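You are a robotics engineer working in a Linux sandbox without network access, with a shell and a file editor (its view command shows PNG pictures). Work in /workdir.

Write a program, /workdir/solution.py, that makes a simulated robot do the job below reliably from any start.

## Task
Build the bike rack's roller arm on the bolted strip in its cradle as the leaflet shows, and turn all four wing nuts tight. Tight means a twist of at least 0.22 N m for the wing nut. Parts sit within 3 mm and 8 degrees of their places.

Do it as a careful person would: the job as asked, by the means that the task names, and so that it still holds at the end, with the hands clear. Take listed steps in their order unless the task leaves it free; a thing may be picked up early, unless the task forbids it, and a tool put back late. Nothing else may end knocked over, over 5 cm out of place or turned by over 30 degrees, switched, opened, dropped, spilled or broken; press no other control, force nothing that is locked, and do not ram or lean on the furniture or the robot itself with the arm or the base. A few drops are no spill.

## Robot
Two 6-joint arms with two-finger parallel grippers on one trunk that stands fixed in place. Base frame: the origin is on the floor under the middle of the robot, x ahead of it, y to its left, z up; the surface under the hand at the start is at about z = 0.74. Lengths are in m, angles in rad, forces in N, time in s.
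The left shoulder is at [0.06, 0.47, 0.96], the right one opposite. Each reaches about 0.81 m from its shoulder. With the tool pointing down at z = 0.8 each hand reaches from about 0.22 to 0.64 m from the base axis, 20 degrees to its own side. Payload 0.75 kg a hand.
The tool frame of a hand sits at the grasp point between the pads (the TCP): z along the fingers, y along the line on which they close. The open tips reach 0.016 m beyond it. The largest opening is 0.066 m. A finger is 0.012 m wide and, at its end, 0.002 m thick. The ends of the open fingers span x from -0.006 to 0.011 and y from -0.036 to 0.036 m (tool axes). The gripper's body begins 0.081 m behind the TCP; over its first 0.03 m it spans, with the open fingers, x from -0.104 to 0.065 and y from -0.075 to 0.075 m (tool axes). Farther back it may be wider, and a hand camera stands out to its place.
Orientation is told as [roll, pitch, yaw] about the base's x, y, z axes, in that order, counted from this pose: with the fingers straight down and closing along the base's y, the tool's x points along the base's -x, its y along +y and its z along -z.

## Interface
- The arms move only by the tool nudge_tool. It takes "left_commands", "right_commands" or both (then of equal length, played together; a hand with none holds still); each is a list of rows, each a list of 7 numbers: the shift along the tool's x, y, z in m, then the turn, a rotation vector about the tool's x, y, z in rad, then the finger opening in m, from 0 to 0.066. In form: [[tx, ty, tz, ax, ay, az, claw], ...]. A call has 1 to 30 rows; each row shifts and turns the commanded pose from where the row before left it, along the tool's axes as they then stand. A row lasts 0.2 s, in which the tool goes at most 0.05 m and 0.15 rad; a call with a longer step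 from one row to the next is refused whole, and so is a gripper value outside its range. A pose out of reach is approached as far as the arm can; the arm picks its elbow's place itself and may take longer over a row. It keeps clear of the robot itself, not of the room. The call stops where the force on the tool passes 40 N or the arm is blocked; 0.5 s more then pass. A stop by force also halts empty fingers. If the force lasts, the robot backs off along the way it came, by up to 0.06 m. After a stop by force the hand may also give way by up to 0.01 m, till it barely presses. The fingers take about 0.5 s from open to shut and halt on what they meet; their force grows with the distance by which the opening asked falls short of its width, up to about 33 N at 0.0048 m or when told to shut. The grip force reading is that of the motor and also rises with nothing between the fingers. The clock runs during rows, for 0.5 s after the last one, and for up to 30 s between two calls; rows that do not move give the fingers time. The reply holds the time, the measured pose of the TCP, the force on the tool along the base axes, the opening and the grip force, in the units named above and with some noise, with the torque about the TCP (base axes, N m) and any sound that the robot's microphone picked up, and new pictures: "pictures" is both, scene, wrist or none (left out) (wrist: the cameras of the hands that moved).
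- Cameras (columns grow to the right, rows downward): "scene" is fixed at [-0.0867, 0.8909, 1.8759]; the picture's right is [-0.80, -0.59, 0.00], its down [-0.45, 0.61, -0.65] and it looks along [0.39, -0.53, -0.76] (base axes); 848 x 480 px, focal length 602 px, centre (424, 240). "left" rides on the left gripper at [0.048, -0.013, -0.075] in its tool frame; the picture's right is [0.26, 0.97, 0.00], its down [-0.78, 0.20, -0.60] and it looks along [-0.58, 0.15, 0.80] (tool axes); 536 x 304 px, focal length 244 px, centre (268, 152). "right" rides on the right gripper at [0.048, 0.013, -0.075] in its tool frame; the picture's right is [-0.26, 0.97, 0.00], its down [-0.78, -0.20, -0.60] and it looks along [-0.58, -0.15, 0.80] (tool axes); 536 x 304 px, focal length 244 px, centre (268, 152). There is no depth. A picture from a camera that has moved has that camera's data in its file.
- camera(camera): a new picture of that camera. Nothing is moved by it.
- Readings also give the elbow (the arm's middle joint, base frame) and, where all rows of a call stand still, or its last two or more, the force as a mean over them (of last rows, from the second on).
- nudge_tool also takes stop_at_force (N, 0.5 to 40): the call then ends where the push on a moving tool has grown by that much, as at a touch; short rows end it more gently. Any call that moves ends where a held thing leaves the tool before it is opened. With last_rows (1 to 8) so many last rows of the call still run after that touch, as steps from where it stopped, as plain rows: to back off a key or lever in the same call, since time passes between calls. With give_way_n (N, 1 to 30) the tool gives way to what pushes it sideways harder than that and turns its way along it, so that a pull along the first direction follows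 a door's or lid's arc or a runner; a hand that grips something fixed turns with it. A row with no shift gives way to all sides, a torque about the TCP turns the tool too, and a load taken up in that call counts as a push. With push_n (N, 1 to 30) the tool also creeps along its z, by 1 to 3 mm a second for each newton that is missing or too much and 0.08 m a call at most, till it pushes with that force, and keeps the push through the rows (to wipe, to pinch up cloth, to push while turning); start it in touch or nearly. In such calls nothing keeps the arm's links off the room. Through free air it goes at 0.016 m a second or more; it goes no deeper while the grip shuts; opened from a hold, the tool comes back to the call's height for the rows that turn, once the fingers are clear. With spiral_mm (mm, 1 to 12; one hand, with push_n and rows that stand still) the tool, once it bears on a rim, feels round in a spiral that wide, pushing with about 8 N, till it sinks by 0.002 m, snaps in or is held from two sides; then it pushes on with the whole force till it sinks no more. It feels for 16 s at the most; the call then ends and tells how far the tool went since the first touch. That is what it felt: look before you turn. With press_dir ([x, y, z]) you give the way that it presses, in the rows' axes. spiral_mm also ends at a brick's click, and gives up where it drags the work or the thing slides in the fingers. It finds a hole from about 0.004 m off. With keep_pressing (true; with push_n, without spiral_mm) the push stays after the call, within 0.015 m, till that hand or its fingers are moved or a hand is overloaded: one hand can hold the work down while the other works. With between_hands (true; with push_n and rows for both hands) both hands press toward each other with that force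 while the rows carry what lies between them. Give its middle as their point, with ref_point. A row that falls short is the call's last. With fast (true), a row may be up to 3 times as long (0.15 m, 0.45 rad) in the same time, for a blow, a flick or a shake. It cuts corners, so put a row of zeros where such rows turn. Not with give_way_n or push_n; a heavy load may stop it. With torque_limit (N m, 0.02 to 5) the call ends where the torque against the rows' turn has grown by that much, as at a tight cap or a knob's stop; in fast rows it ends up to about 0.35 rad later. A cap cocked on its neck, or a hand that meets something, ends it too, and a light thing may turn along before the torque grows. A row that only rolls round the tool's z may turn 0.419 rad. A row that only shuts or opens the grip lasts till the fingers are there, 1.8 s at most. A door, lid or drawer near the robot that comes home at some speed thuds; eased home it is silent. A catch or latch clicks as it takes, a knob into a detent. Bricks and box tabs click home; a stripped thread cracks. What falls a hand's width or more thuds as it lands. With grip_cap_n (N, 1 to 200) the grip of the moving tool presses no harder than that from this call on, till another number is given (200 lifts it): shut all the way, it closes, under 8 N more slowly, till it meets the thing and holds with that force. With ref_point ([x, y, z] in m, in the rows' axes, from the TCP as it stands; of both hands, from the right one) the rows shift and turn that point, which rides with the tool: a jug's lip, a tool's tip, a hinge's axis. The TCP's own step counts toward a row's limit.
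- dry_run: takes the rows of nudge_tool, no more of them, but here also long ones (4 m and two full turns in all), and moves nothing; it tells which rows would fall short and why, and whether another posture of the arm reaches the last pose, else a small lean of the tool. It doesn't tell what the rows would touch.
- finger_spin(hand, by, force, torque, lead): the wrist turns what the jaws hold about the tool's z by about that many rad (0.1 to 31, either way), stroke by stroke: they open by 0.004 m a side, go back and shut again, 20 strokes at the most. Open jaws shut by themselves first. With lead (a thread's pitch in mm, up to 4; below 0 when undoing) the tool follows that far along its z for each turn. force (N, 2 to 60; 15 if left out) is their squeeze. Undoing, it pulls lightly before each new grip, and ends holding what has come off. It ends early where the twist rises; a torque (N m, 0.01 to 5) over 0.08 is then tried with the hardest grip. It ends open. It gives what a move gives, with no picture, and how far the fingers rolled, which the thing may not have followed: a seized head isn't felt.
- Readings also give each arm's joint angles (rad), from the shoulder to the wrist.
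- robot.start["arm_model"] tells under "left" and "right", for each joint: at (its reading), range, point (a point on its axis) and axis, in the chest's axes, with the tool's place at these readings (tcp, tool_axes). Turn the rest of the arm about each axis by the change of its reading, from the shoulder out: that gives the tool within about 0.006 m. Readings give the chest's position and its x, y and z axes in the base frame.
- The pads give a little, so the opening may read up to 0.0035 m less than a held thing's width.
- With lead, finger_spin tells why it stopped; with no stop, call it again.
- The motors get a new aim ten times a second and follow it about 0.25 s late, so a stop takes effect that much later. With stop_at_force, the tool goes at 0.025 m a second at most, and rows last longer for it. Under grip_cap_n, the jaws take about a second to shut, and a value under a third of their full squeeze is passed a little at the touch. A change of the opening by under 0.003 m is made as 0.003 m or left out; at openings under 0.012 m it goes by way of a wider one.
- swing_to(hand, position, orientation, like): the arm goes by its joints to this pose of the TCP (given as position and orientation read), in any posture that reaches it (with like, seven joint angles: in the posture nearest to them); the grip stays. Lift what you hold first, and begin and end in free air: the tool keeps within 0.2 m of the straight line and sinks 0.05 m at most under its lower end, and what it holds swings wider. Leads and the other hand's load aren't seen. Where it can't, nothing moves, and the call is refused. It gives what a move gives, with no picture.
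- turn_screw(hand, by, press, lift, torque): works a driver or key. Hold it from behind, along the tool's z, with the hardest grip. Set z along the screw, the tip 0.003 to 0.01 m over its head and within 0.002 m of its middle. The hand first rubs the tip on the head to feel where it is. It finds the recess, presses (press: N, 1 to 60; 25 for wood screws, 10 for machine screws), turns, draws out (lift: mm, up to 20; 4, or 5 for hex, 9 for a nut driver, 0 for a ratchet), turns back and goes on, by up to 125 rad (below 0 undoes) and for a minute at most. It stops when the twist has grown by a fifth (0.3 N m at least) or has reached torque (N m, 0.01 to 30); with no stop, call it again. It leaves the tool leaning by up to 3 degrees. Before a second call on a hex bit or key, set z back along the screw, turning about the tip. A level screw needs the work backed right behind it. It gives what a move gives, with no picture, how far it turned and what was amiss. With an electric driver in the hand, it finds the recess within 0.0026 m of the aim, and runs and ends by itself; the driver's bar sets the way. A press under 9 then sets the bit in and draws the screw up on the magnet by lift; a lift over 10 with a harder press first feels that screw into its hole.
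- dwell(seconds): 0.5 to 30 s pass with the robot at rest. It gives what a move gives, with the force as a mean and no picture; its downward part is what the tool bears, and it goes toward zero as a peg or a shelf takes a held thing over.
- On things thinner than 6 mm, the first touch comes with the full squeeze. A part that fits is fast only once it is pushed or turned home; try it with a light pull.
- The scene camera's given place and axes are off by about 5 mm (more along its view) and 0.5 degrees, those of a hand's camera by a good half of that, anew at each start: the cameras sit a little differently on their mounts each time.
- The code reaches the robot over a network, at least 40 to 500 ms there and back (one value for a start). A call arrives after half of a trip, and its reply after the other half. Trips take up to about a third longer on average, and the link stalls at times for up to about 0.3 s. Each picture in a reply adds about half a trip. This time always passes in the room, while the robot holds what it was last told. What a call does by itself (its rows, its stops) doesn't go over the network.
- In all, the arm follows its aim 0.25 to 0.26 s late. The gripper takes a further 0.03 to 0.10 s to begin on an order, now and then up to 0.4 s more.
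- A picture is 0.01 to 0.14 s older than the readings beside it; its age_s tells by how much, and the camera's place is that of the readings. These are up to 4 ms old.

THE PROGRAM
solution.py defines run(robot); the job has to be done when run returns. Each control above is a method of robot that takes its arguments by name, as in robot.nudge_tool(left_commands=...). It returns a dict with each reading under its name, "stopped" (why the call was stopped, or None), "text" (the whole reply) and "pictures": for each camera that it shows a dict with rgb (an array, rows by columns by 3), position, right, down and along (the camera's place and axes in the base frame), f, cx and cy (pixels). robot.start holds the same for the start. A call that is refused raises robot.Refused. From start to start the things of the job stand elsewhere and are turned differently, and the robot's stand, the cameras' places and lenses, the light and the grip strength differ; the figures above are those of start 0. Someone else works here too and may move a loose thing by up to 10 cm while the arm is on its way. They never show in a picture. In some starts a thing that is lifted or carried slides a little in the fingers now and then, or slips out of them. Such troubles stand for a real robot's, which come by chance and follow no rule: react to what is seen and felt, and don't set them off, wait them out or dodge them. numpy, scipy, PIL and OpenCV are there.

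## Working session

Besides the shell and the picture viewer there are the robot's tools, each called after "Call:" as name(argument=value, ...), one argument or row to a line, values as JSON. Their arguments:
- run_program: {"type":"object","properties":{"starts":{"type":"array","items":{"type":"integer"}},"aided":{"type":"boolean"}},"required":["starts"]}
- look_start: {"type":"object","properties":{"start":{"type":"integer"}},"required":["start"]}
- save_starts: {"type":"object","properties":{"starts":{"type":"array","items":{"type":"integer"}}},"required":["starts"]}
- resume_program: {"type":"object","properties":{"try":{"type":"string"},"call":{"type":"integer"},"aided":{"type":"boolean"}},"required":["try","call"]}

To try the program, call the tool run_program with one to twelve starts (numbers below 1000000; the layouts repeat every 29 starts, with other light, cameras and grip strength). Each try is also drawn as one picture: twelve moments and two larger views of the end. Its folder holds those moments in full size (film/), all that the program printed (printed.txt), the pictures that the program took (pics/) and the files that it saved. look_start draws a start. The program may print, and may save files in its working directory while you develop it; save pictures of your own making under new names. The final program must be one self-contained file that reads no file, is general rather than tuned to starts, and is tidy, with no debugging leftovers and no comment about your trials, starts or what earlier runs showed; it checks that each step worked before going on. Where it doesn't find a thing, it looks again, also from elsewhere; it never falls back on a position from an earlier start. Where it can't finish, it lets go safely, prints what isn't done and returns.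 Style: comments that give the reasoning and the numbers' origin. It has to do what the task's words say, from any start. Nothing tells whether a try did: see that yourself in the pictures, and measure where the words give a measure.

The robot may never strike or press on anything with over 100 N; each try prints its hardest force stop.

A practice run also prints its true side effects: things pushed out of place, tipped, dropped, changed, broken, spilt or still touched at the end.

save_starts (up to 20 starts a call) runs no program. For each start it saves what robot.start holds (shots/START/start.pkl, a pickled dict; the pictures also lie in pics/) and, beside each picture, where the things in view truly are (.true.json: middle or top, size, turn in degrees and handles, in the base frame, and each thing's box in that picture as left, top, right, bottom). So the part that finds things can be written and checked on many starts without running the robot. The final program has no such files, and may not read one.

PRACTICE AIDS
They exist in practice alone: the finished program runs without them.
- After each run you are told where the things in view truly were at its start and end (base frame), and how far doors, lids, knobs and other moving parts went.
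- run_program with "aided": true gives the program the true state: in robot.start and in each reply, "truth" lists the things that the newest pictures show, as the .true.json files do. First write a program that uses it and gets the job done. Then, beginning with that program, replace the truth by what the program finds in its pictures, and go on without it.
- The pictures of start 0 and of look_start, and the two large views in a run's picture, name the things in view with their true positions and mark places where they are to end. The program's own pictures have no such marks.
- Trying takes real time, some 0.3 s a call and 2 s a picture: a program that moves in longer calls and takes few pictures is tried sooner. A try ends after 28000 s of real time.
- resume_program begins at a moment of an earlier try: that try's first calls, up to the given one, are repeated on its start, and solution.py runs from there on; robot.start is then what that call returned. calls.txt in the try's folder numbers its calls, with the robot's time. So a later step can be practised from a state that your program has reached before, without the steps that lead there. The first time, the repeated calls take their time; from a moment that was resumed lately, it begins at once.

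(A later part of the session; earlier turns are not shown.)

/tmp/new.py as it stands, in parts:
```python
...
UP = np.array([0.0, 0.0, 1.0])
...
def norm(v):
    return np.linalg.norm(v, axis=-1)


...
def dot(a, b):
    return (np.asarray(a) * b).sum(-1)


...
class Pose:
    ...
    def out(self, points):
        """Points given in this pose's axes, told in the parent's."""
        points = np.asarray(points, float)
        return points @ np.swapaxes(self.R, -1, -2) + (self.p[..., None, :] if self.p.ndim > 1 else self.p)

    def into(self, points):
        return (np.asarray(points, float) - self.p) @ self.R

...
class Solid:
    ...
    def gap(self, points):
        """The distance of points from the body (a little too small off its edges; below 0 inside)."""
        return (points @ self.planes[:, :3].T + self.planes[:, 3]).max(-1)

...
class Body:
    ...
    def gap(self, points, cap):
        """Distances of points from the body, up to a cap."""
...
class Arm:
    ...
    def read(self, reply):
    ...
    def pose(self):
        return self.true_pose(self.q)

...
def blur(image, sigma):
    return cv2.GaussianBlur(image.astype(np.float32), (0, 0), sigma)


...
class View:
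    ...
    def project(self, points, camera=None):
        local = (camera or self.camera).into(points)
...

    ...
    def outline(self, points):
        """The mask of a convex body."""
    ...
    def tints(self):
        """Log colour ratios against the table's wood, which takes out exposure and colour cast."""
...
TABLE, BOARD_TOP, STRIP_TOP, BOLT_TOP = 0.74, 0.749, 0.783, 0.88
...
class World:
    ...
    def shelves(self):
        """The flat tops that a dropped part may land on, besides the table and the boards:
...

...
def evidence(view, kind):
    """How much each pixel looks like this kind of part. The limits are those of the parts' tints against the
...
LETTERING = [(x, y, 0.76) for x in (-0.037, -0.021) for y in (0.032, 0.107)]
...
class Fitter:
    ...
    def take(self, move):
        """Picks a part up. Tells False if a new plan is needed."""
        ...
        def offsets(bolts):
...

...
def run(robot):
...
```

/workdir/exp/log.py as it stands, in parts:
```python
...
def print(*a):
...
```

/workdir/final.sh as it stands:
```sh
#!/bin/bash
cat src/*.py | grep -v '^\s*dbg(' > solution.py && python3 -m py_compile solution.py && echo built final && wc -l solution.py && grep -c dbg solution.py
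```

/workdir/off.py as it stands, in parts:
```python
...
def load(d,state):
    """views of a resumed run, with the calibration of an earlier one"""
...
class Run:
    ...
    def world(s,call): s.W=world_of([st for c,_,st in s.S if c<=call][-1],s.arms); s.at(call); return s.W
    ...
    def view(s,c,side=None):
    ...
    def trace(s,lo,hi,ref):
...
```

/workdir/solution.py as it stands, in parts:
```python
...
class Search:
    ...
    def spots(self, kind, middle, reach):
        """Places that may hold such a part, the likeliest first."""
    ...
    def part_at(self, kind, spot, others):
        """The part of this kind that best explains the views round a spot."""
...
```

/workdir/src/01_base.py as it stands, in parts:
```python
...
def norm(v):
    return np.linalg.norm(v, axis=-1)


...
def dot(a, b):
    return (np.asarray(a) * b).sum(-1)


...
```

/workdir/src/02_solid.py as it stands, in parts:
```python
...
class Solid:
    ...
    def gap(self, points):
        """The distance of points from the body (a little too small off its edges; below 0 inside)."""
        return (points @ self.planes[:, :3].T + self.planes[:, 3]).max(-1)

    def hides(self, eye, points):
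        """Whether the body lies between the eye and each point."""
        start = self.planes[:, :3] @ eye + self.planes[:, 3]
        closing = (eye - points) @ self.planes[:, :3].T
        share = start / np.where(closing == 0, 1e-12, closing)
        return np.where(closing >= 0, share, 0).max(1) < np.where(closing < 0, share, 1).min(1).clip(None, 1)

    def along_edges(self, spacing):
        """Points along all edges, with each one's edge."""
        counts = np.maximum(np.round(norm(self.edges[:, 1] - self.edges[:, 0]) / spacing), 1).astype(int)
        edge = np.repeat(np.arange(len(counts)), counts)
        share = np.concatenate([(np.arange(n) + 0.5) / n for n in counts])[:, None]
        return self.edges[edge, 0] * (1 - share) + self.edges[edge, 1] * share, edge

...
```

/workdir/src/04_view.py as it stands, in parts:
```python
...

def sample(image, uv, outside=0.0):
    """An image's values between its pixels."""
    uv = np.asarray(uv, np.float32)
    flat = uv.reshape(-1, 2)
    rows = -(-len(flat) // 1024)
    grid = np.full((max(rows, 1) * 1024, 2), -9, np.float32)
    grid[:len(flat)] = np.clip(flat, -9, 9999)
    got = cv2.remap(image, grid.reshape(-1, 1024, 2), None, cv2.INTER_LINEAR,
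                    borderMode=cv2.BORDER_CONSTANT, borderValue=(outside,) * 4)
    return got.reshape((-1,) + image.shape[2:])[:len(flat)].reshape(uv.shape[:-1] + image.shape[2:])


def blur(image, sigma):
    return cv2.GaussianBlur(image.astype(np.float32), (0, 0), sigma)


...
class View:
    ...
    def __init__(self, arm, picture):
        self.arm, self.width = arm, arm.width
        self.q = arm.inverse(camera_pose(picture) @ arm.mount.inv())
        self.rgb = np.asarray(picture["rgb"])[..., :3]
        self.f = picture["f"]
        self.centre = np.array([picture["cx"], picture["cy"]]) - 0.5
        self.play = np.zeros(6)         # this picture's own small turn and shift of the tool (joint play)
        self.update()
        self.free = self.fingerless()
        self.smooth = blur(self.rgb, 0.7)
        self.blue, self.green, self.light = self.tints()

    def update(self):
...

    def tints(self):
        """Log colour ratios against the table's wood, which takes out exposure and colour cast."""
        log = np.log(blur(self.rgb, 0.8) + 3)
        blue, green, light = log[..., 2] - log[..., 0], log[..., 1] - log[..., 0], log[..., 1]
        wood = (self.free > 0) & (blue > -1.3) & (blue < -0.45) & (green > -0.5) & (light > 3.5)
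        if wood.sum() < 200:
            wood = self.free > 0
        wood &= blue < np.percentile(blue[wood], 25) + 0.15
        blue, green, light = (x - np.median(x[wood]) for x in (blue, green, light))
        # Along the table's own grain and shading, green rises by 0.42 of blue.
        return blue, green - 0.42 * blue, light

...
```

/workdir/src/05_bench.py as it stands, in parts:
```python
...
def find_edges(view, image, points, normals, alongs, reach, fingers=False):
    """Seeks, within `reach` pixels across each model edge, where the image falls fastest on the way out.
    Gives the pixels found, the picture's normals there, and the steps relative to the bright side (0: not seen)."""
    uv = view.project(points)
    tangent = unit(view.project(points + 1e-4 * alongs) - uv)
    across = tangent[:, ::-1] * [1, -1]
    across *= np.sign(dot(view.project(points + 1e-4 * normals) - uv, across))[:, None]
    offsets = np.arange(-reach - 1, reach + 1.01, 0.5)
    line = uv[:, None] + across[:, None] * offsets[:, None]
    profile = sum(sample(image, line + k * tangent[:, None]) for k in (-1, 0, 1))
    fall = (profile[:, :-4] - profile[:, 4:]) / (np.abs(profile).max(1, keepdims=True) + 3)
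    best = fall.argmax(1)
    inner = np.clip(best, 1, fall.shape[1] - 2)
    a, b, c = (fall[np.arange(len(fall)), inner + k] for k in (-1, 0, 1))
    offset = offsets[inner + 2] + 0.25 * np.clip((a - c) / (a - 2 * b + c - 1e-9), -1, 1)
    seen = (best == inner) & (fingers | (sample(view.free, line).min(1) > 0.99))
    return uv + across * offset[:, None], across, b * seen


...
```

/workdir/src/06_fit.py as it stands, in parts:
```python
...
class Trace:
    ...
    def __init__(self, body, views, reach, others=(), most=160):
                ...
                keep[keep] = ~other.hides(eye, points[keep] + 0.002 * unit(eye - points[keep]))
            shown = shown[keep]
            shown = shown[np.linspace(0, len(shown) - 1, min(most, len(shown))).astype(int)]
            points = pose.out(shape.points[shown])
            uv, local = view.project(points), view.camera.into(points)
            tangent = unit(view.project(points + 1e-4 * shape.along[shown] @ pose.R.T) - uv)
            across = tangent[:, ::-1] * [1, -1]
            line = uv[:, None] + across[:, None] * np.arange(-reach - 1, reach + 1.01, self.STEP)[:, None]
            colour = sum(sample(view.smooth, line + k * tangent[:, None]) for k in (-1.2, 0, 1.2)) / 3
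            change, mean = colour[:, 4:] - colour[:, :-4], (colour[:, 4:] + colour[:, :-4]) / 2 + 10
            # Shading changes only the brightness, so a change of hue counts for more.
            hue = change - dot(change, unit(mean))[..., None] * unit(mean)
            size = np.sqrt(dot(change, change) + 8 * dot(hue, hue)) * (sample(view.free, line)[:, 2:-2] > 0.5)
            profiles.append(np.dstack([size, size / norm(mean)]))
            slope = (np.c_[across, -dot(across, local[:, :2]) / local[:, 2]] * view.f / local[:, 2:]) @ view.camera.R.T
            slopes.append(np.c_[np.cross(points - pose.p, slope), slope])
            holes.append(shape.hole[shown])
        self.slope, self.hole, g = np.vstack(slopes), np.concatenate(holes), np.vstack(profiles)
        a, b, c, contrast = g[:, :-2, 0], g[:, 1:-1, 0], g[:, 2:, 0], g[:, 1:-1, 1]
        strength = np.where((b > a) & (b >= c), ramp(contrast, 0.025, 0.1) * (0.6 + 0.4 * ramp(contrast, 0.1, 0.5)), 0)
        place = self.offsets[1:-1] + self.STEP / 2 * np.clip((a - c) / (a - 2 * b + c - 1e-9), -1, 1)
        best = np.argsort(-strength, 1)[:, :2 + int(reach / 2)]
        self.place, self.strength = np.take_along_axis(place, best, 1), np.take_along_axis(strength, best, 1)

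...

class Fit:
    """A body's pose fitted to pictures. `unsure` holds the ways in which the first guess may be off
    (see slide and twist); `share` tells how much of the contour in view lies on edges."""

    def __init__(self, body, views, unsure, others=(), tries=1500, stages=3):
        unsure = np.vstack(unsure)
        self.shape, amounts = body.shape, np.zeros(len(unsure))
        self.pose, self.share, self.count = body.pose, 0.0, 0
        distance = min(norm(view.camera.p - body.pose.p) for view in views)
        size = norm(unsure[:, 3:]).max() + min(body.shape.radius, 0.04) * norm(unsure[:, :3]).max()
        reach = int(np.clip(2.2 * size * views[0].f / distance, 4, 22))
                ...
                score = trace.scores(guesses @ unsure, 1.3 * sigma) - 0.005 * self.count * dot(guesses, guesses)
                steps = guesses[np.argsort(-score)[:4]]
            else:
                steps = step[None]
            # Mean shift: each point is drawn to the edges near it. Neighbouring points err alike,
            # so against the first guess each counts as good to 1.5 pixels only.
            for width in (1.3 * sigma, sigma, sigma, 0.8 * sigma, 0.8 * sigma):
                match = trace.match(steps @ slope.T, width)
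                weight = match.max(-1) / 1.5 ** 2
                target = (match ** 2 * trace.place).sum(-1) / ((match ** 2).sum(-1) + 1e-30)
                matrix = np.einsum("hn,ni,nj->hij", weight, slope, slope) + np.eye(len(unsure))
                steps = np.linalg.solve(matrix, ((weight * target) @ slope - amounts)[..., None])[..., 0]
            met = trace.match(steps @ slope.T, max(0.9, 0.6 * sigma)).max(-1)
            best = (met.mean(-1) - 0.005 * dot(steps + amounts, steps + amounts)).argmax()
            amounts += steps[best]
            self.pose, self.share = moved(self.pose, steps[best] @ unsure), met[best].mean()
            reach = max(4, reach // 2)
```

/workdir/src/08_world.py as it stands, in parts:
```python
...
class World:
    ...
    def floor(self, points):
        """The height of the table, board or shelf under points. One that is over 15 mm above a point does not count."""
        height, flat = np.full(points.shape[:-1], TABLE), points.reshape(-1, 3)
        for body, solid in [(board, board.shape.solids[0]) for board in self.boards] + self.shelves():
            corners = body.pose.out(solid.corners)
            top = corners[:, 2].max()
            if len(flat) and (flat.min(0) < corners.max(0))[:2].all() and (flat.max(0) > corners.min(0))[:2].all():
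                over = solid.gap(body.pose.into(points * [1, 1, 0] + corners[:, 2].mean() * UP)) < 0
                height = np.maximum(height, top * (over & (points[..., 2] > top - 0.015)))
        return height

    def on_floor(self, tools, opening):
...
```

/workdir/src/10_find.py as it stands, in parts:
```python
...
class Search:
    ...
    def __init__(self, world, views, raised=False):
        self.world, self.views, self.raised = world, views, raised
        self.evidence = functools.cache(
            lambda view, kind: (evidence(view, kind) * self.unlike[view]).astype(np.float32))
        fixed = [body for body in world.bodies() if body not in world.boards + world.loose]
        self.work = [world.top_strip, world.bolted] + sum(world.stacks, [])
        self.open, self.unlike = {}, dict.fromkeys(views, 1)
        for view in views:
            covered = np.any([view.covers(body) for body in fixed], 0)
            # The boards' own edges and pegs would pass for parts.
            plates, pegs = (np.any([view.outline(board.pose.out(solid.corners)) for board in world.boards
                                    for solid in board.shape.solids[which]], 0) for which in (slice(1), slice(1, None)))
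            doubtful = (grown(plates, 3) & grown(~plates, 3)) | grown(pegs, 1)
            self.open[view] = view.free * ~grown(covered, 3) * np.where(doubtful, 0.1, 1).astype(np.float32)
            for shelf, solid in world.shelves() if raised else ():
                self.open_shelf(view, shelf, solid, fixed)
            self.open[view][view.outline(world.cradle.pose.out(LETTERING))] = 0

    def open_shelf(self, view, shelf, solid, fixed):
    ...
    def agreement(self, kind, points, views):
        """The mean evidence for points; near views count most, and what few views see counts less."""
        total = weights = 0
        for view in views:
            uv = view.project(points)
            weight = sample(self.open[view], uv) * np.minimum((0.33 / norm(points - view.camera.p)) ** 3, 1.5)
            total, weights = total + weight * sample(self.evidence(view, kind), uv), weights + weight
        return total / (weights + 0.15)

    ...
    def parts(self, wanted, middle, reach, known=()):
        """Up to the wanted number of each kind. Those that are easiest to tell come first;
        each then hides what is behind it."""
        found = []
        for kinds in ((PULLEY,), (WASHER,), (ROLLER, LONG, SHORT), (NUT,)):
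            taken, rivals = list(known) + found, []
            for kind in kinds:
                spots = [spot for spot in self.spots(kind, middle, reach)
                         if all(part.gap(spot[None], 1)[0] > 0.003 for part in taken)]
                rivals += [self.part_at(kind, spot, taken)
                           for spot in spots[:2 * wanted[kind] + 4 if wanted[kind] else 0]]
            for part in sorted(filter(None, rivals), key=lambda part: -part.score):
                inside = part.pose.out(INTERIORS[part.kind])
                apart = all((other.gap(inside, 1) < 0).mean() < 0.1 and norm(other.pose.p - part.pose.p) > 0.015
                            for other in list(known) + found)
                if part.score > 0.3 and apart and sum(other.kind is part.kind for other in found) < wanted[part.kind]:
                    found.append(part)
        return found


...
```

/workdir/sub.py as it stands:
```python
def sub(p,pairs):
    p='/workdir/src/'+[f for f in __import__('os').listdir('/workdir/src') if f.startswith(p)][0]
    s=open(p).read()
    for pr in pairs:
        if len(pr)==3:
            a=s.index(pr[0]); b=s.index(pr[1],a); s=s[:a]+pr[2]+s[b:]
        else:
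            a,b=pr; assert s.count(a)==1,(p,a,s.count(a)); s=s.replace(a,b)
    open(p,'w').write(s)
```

```bash
cd /workdir && cp -r src bak/src_1550 && cat t104.py; grep -n "\.smooth\|\.blue\b\|\.green\b\|\.light\b\|\.open\b\|\.unlike\|\.evidence" src/*.py | cut -c1-150 | grep -v "def evidence" | wc -l; cat > prof.py <<'E'
import sys,pickle,glob,time,os,cProfile,pstats
src=open(sys.argv[2]).read(); G={'__name__':'sol'}; exec(compile(src,sys.argv[2],'exec'),G); import numpy as np
L=pickle.load(open(glob.glob('/workdir/runs/%s/log.pkl'%sys.argv[1])[0],'rb'))
class Done(BaseException): pass
class Rb:
    start=L[0][2]; i=0
    class Refused(Exception): pass
    def nudge_tool(s,**kw):
        s.i+=1
        if s.i>=min(len(L),int(sys.argv[3])): raise Done('end')
        return L[s.i][2]
def go():
    try: G['run'](Rb())
    except Done as e: print(e)
cProfile.run('go()','/tmp/p.prof'); 
import io; o=io.StringIO(); p=pstats.Stats('/tmp/p.prof',stream=o); p.sort_stats('tottime').print_stats(16); p.sort_stats('cumtime').print_stats(30)
print('\n'.join(l[:130] for l in o.getvalue().split('\n') if l.strip()))
E
OMP_NUM_THREADS=1 python3 prof.py 040_start60 /tmp/new.py 800
```

```text
# survey search against the truth on the cached layouts
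from off import *
import sys
for s in map(int,sys.argv[1:]):
    try: arms,B,V,T=cal(s)
    except Exception as e: print(s,'none'); continue
    W=World(arms,B); W.others.append(find_leaflet(W,V)); t=time.time(); P=Search(W,V).parts(SUPPLY,W.cradle.pose.p,(.3,.63)); T=[x for x in T if x['name'] in KINDS]; bad=[]
    for p in P:
        x=min([x for x in T if KINDS[x['name']] is p.kind],key=lambda x:norm(x['centre']-p.pose.p)); e=norm(x['centre']-p.pose.p); tilt=np.degrees(np.arccos(p.pose.z[2]))
        dt=abs(tilt-x['tilt']) if p.kind is NUT else min(abs(tilt-x['tilt']),abs(180-tilt-x['tilt']))
        if e>.006 or dt>15: bad.append('%s %.0fmm t%.0f/%d s%.2f'%(p.kind.name,e*1e3,tilt,x['tilt'],p.score))
    print(s,len(P),'%.0fs'%(time.time()-t),*bad,flush=True)
27
end
Sat Dec 26 15:53:02 2026    /tmp/p.prof
         20316871 function calls (20272761 primitive calls) in 288.620 seconds
   Ordered by: internal time
   List reduced from 697 to 16 due to restriction <16>
   ncalls  tottime  percall  cumtime  percall filename:lineno(function)
  1144859   67.424    0.000   67.424    0.000 {method 'reduce' of 'numpy.ufunc' objects}
    13108   12.834    0.001   23.992    0.002 /tmp/new.py:239(gap)
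      384   11.901    0.031   11.901    0.031 {filter2D}
    14602   11.632    0.001   18.003    0.001 /tmp/new.py:311(inverse)
     2289   11.622    0.005   29.044    0.013 /tmp/new.py:1003(scores)
   119860   10.269    0.000   11.277    0.000 /tmp/new.py:110(out)
     4124    9.852    0.002   55.991    0.014 /tmp/new.py:966(__init__)
    94730    9.197    0.000    9.197    0.000 {remap}
    26595    7.740    0.000    7.740    0.000 /tmp/new.py:1000(match)
   271717    5.244    0.000    5.387    0.000 /tmp/new.py:115(into)
    58420    5.224    0.000    8.389    0.000 /tmp/new.py:590(project)
     2356    4.234    0.002  101.156    0.043 /tmp/new.py:1015(__init__)
     3504    3.367    0.001    8.973    0.003 /tmp/new.py:788(first_hit)
   177220    3.257    0.000    3.257    0.000 {method 'astype' of 'numpy.ndarray' objects}
Sat Dec 26 15:53:02 2026    /tmp/p.prof
         20316871 function calls (20272761 primitive calls) in 288.620 seconds
   Ordered by: cumulative time
   List reduced from 697 to 30 due to restriction <30>
   ncalls  tottime  percall  cumtime  percall filename:lineno(function)
        1    0.000    0.000  288.620  288.620 {built-in method builtins.exec}
        1    0.000    0.000  288.620  288.620 <string>:1(<module>)
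        1    0.000    0.000  288.620  288.620 /workdir/prof.py:12(go)
        1    0.001    0.001  288.620  288.620 /tmp/new.py:2844(run)
       12    0.001    0.000  143.832   11.986 /tmp/new.py:2435(bring)
        2    0.000    0.000  138.716   69.358 /tmp/new.py:2781(fasten)
        1    0.000    0.000  123.946  123.946 /tmp/new.py:2819(prepare)
       14    0.006    0.000  104.564    7.469 /tmp/new.py:1632(plan)
     2356    4.234    0.002  101.156    0.043 /tmp/new.py:1015(__init__)
       20    0.237    0.012   99.213    4.961 /tmp/new.py:1555(detour)
       52    0.024    0.000   89.621    1.723 /tmp/new.py:1798(part_at)
       59    0.438    0.007   88.825    1.506 /tmp/new.py:1776(best_of)
     4237    1.023    0.000   82.604    0.019 /tmp/new.py:1454(options)
        1    0.006    0.006   79.544   79.544 /tmp/new.py:1815(parts)
  1144859   67.424    0.000   67.424    0.000 {method 'reduce' of 'numpy.ufunc' objects}
     4124    9.852    0.002   55.991    0.014 /tmp/new.py:966(__init__)
        1    0.005    0.005   43.687   43.687 /tmp/new.py:1884(survey)
     4264    0.779    0.000   39.351    0.009 /tmp/new.py:1267(on_floor)
     5915    1.159    0.000   35.704    0.006 /tmp/new.py:1256(floor)
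     2289   11.622    0.005   29.044    0.013 /tmp/new.py:1003(scores)
      520    1.573    0.003   26.079    0.050 /tmp/new.py:1279(clearance)
    13108   12.834    0.001   23.992    0.002 /tmp/new.py:239(gap)
   344697    0.589    0.000   23.898    0.000 {method 'max' of 'numpy.ndarray' objects}
   274294    0.571    0.000   23.770    0.000 {method 'min' of 'numpy.ndarray' objects}
     4237    0.303    0.000   23.295    0.005 /tmp/new.py:1372(table_cost)
       13    0.004    0.000   19.838    1.526 /tmp/new.py:2241(thread)
       14    0.002    0.000   19.711    1.408 /tmp/new.py:2114(take)
       92    0.021    0.000   19.637    0.213 /tmp/new.py:1503(crowding)
```

```bash
cd /workdir && python3 - <<'E'
from sub import sub
sub('01',[("    return np.linalg.norm(v, axis=-1)\n","    return np.sqrt(dot(v, v))\n"),
("    return (np.asarray(a) * b).sum(-1)\n",'    return np.einsum("...i,...i", a, b)\n')])
sub('02',[("        return (points @ self.planes[:, :3].T + self.planes[:, 3]).max(-1)\n",
"        return (self.planes[:, :3] @ points.reshape(-1, 3).T + self.planes[:, 3:]).max(0).reshape(points.shape[:-1])\n"),
("        start = self.planes[:, :3] @ eye","\n    def along_edges","""        start = self.planes[:, :3] @ eye + self.planes[:, 3]
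        closing = self.planes[:, :3] @ (eye - points).T
        share = start[:, None] / np.where(closing == 0, 1e-12, closing)
        return np.where(closing >= 0, share, 0).max(0) < np.where(closing < 0, share, 1).min(0).clip(None, 1)
""")])
sub('04',[("def sample(image, uv, outside=0.0):","def blur",'''def packed(image):
    """An image of values from 0 to 1 in half the memory; `sample` unpacks it."""
    return np.round(65535 * image).astype(np.uint16)


def sample(image, uv):
    """An image's values between its pixels; 0 outside it."""
    uv = np.asarray(uv, np.float32)
    flat = uv.reshape(-1, 2)
    rows = -(-len(flat) // 256)         # OpenCV wants the places in rows of limited length
    grid = np.full((max(rows, 1) * 256, 2), -9, np.float32)
    grid[:len(flat)] = np.clip(flat, -9, 9999)
    got = cv2.remap(image, grid.reshape(-1, 256, 2), None, cv2.INTER_LINEAR, borderMode=cv2.BORDER_CONSTANT)
    got = got.reshape((-1,) + image.shape[2:])[:len(flat)].reshape(uv.shape[:-1] + image.shape[2:])
    return got / np.float32(65535) if image.dtype == np.uint16 else got


'''),
("""        self.smooth = blur(self.rgb, 0.7)
        self.blue, self.green, self.light = self.tints()
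""","""        self.smooth = packed(blur(self.rgb, 0.7).clip(0, 255) / 255)
        self.tints = np.array(self.measure_tints(), np.float16)

    blue = property(lambda self: self.tints[0].astype(np.float32))
    green = property(lambda self: self.tints[1].astype(np.float32))
    light = property(lambda self: self.tints[2].astype(np.float32))
"""),("    def tints(self):","    def measure_tints(self):")])
sub('06',[("colour = sum(sample(view.smooth, line + k * tangent[:, None]) for k in (-1.2, 0, 1.2)) / 3","colour = sum(sample(view.smooth, line + k * tangent[:, None]) for k in (-1.2, 0, 1.2)) * 255 / 3"),
("        self.place, self.strength = np.take_along_axis","\n\nclass Fit","""        # The strongest few edges across each point: where they lie, and how strong they are.
        self.place, self.strength = (np.take_along_axis(own, best, 1).T[:, None].copy() for own in (place, strength))

    def match(self, offsets, sigma):
        \"\"\"For each of those edges, each row of offsets and each point: how well the point then lies on the edge.\"\"\"
        return self.strength * np.exp(-0.5 * np.minimum(((self.place - offsets) / sigma) ** 2, 200))

    def scores(self, changes, sigma):
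        \"\"\"For many changes of pose: by how much the contour meets edges more than it would by chance.\"\"\"
        table = self.match(self.offsets[:, None], sigma).max(0).T
        table = np.pad(table - table.mean(1, keepdims=True), ((0, 0), (1, 1))).astype(np.float32)
        cell = np.float32(self.slope / self.STEP) @ np.float32(changes.T)
        cell += 1.5 - self.offsets[0] / self.STEP
        cell = np.clip(cell, 0, table.shape[1] - 1, out=cell).astype(np.intp)
        cell += table.shape[1] * np.arange(len(table))[:, None]
        return table.take(cell).sum(0)
"""),
("weight = match.max(-1) / 1.5 ** 2","weight = match.max(0) / 1.5 ** 2"),
("(match ** 2 * trace.place).sum(-1) / ((match ** 2).sum(-1) + 1e-30)","(match ** 2 * trace.place).sum(0) / ((match ** 2).sum(0) + 1e-30)"),
("matrix = np.einsum(\"hn,ni,nj->hij\", weight, slope, slope) + np.eye(len(unsure))","matrix = slope.T * weight[:, None] @ slope + np.eye(len(unsure))"),
("max(0.9, 0.6 * sigma)).max(-1)","max(0.9, 0.6 * sigma)).max(0)")])
sub('08',[("        height, flat = np.full(points.shape[:-1], TABLE)","        return height\n","""        height, (x, y) = np.full(points.shape[:-1], TABLE), points.reshape(-1, 3).T[:2]
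        low, high = (x.min(initial=9), y.min(initial=9)), (x.max(initial=-9), y.max(initial=-9))
        for body, solid in [(board, board.shape.solids[0]) for board in self.boards] + self.shelves():
            corners = body.pose.out(solid.corners)
            top = corners[:, 2].max()
            if (low < corners.max(0)[:2]).all() and (high > corners.min(0)[:2]).all():
                over = solid.gap(body.pose.into(points * [1, 1, 0] + corners[:, 2].mean() * UP)) < 0
                height = np.maximum(height, top * (over & (points[..., 2] > top - 0.015)))
""")])
sub('10',[("        self.evidence = functools.cache(","        fixed = [","        self.evidence = {}      # by view and kind, made as it is needed\n"),
("""            self.open[view][view.outline(world.cradle.pose.out(LETTERING))] = 0
""","""            self.open[view] = packed(self.open[view] * ~view.outline(world.cradle.pose.out(LETTERING)))
"""),
("""            uv = view.project(points)
            weight = sample(self.open[view], uv)""","""            if (view, kind) not in self.evidence:
                self.evidence[view, kind] = packed(evidence(view, kind) * self.unlike[view])
            uv = view.project(points)
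            weight = sample(self.open[view], uv)"""),
("sample(self.evidence(view, kind), uv)","sample(self.evidence[view, kind], uv)"),
("            taken, rivals = list(known) + found, []\n","            taken, rivals, self.evidence = list(known) + found, [], {}\n"),
])
E
grep -n "sample(.*outside\b.*=\|sample([^()]*,[^(),]*,[^()]*)" src/*.py | cut -c1-140; grep -n "dot(" src/*.py | cut -c1-150 | sed 's/  */ /g'
```

```text
src/05_bench.py:52:    profile = sum(sample(image, line + k * tangent[:, None]) for k in (-1, 0, 1))
src/06_fit.py:41:            colour = sum(sample(view.smooth, line + k * tangent[:, None]) for k in (-1.2, 0, 1.2)) * 255 / 3
src/10_find.py:101:            total, weights = total + weight * sample(self.evidence[view, kind], uv), weights + weight
src/01_base.py:33: return np.sqrt(dot(v, v))
src/01_base.py:41:def dot(a, b):
src/01_base.py:46: return np.arccos(np.clip(dot(unit(a), unit(b)), -1, 1))
src/02_solid.py:76: cosine = dot(self.normal_a, self.normal_b)
src/02_solid.py:85: a, b = dot(sight, self.normal_a), dot(sight, self.normal_b)
src/03_arm.py:79: lever = dot(np.cross((tool.p - 0.12 * tool.z)[..., None, :] - point, -UP), axis)
src/03_arm.py:235: ahead = dot([aim.p - pose.p for aim, pose in zip(aims, self.poses)], ways).max()
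src/05_bench.py:49: across *= np.sign(dot(view.project(points + 1e-4 * normals) - uv, across))[:, None]
src/05_bench.py:81: pixels = dot(views[0].project(found[:, :3], arm.true_mount(error)) - found[:, 3:5], found[:, 5:])
src/05_bench.py:170: local[dot(eye - frame.out(local), normal) > 0, 2] = TABLE
src/05_bench.py:201: error = dot(view.project(points) - edges[:, 5:7], across) + self.bleed[index, slate]
src/05_bench.py:202: slope = (np.c_[across, -dot(across, local[:, :2]) / local[:, 2]] * view.f / local[:, 2:]) @ view.camera.R.T
src/06_fit.py:44: hue = change - dot(change, unit(mean))[..., None] * unit(mean)
src/06_fit.py:45: size = np.sqrt(dot(change, change) + 8 * dot(hue, hue)) * (sample(view.free, line)[:, 2:-2] > 0.5)
src/06_fit.py:47: slope = (np.c_[across, -dot(across, local[:, :2]) / local[:, 2]] * view.f / local[:, 2:]) @ view.camera.R.T
src/06_fit.py:93: score = trace.scores(guesses @ unsure, 1.3 * sigma) - 0.005 * self.count * dot(guesses, guesses)
src/06_fit.py:106: best = (met.mean(-1) - 0.005 * dot(steps + amounts, steps + amounts)).argmax()
src/09_plan.py:298: + 40 * (0.04 - room[-1]) + 4 + dot(way, unit(part.pose.p - arm.shoulder) - 3 * part.dragged))
```

```bash
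cd /workdir && python3 - <<'E'
from sub import sub
sub('10',[("            for kind in kinds:\n","            for kind in filter(wanted.get, kinds):\n"),
("""                rivals += [self.part_at(kind, spot, taken)
                           for spot in spots[:2 * wanted[kind] + 4 if wanted[kind] else 0]]
""","""                rivals += [self.part_at(kind, spot, taken) for spot in spots[:2 * wanted[kind] + 4]]
""")])
E
./final.sh; (OMP_NUM_THREADS=1 timeout 400 python3 mem.py 040_start60 solution.py 70 2>&1 | cut -c1-100 | tail -4) & OMP_NUM_THREADS=1 python3 prof.py 040_start60 solution.py 70 | grep -v "nix/store" | head -48; wait
```

```text
built final
2878 solution.py
0
52 peak 173 now 173 t 15
60 peak 183 now 183 t 16
67 peak 237 now 225 t 88
end
end
Sat Dec 26 15:55:40 2026    /tmp/p.prof
         9060773 function calls (9058387 primitive calls) in 113.198 seconds
   Ordered by: internal time
   List reduced from 598 to 16 due to restriction <16>
   ncalls  tottime  percall  cumtime  percall filename:lineno(function)
      384   14.380    0.037   14.380    0.037 {filter2D}
    68712    6.591    0.000    6.591    0.000 {remap}
   291076    6.124    0.000    6.124    0.000 {method 'reduce' of 'numpy.ufunc' objects}
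     1152    5.538    0.005   28.301    0.025 solution.py:975(__init__)
    80420    4.851    0.000    4.851    0.000 {method 'astype' of 'numpy.ndarray' objects}
     7521    4.611    0.001    4.611    0.001 solution.py:1010(match)
    40650    4.330    0.000    6.969    0.000 solution.py:599(project)
   201080    4.311    0.000    4.418    0.000 solution.py:115(into)
     3504    3.900    0.001   10.333    0.003 solution.py:797(first_hit)
   122570    3.526    0.000    3.526    0.000 {built-in method numpy._core._multiarray_umath.c_einsum}
    68712    3.308    0.000   15.258    0.000 solution.py:551(sample)
      903    2.529    0.003   10.097    0.011 solution.py:1014(scores)
     3443    2.229    0.001   13.905    0.004 solution.py:1753(agreement)
      952    2.113    0.002   43.714    0.046 solution.py:1029(__init__)
   536243    1.807    0.000    1.807    0.000 {built-in method numpy.asarray}
Sat Dec 26 15:55:40 2026    /tmp/p.prof
         9060773 function calls (9058387 primitive calls) in 113.198 seconds
   Ordered by: cumulative time
   List reduced from 598 to 30 due to restriction <30>
   ncalls  tottime  percall  cumtime  percall filename:lineno(function)
        1    0.000    0.000  113.198  113.198 {built-in method builtins.exec}
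        1    0.000    0.000  113.198  113.198 <string>:1(<module>)
        1    0.000    0.000  113.198  113.198 /workdir/prof.py:12(go)
        1    0.000    0.000  113.198  113.198 solution.py:2859(run)
        1    0.000    0.000  112.880  112.880 solution.py:2834(prepare)
        1    0.010    0.010   60.490   60.490 solution.py:1831(parts)
       46    0.020    0.000   55.443    1.205 solution.py:1814(part_at)
       51    0.391    0.008   54.677    1.072 solution.py:1792(best_of)
        1    0.008    0.008   51.938   51.938 solution.py:1899(survey)
      952    2.113    0.002   43.714    0.046 solution.py:1029(__init__)
     1152    5.538    0.005   28.301    0.025 solution.py:975(__init__)
        3    0.425    0.142   23.128    7.709 solution.py:866(adjust)
      288    0.759    0.003   19.160    0.067 solution.py:809(edges)
        2    0.011    0.006   17.861    8.930 solution.py:937(locate)
        8    0.108    0.013   15.699    1.962 solution.py:767(best_rectangle)
    68712    3.308    0.000   15.258    0.000 solution.py:551(sample)
      384   14.380    0.037   14.380    0.037 {filter2D}
     3443    2.229    0.001   13.905    0.004 solution.py:1753(agreement)
3510/3120    0.013    0.000   12.293    0.004 {built-in method builtins.any}
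        2    0.000    0.000   11.846    5.923 solution.py:1932(<genexpr>)
     3504    3.900    0.001   10.333    0.003 solution.py:797(first_hit)
      903    2.529    0.003   10.097    0.011 solution.py:1014(scores)
```

```bash
cd /workdir && ls cache | tr '\n' ' '; (OMP_NUM_THREADS=1 python3 t104.py 1 2 3 4 5 6 7 8 > /tmp/a.txt 2>&1 & OMP_NUM_THREADS=1 python3 t104.py 9 10 11 12 13 14 15 16 > /tmp/b.txt 2>&1; wait); cat /tmp/a.txt /tmp/b.txt | cut -c1-200
```

```text
0.pkl 1.pkl 10.pkl 11.pkl 12.pkl 13.pkl 14.pkl 15.pkl 16.pkl 17.pkl 18.pkl 19.pkl 2.pkl 20.pkl 21.pkl 22.pkl 23.pkl 24.pkl 25.pkl 26.pkl 27.pkl 28.pkl 3.pkl 4.pkl 5.pkl 6.pkl 7.pkl 8.pkl 9.pkl boltres0.pkl boltres1.pkl bolts.pkl found0.pkl found1.pkl found10.pkl found11.pkl found12.pkl found13.pkl found14.pkl found15.pkl found16.pkl found17.pkl found18.pkl found19.pkl found2.pkl found20.pkl found21.pkl found22.pkl found23.pkl found24.pkl found25.pkl found26.pkl found27.pkl found28.pkl found3.pkl found4.pkl found5.pkl found6.pkl found7.pkl found8.pkl found9.pkl plan_all.txt ref0.pkl ref1.pkl ref10.pkl ref11.pkl ref12.pkl ref13.pkl ref14.pkl ref15.pkl ref16.pkl ref17.pkl ref18.pkl ref19.pkl ref2.pkl ref20.pkl ref21.pkl ref22.pkl ref23.pkl ref24.pkl ref25.pkl ref26.pkl ref27.pkl ref28.pkl ref3.pkl ref4.pkl ref5.pkl ref6.pkl ref7.pkl ref8.pkl ref9.pkl stats.pkl steps.npy world0.pkl world1.pkl world10.pkl world11.pkl world12.pkl world13.pkl world14.pkl world15.pkl world16.pkl world17.pkl world18.pkl world19.pkl world2.pkl world20.pkl world21.pkl world22.pkl world23.pkl world24.pkl world25.pkl world26.pkl world27.pkl world28.pkl world3.pkl world4.pkl world5.pkl world6.pkl world7.pkl world8.pkl world9.pkl 1 14 46s
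2 14 47s
3 14 42s
4 14 50s
5 14 43s
6 14 44s
7 14 44s
8 14 32s
9 14 49s wing nut 8mm t49/87 s0.46
10 14 52s
11 14 51s
12 14 50s
13 14 46s wing nut 2mm t112/85 s0.46
14 14 43s
15 14 35s
16 14 33s
```

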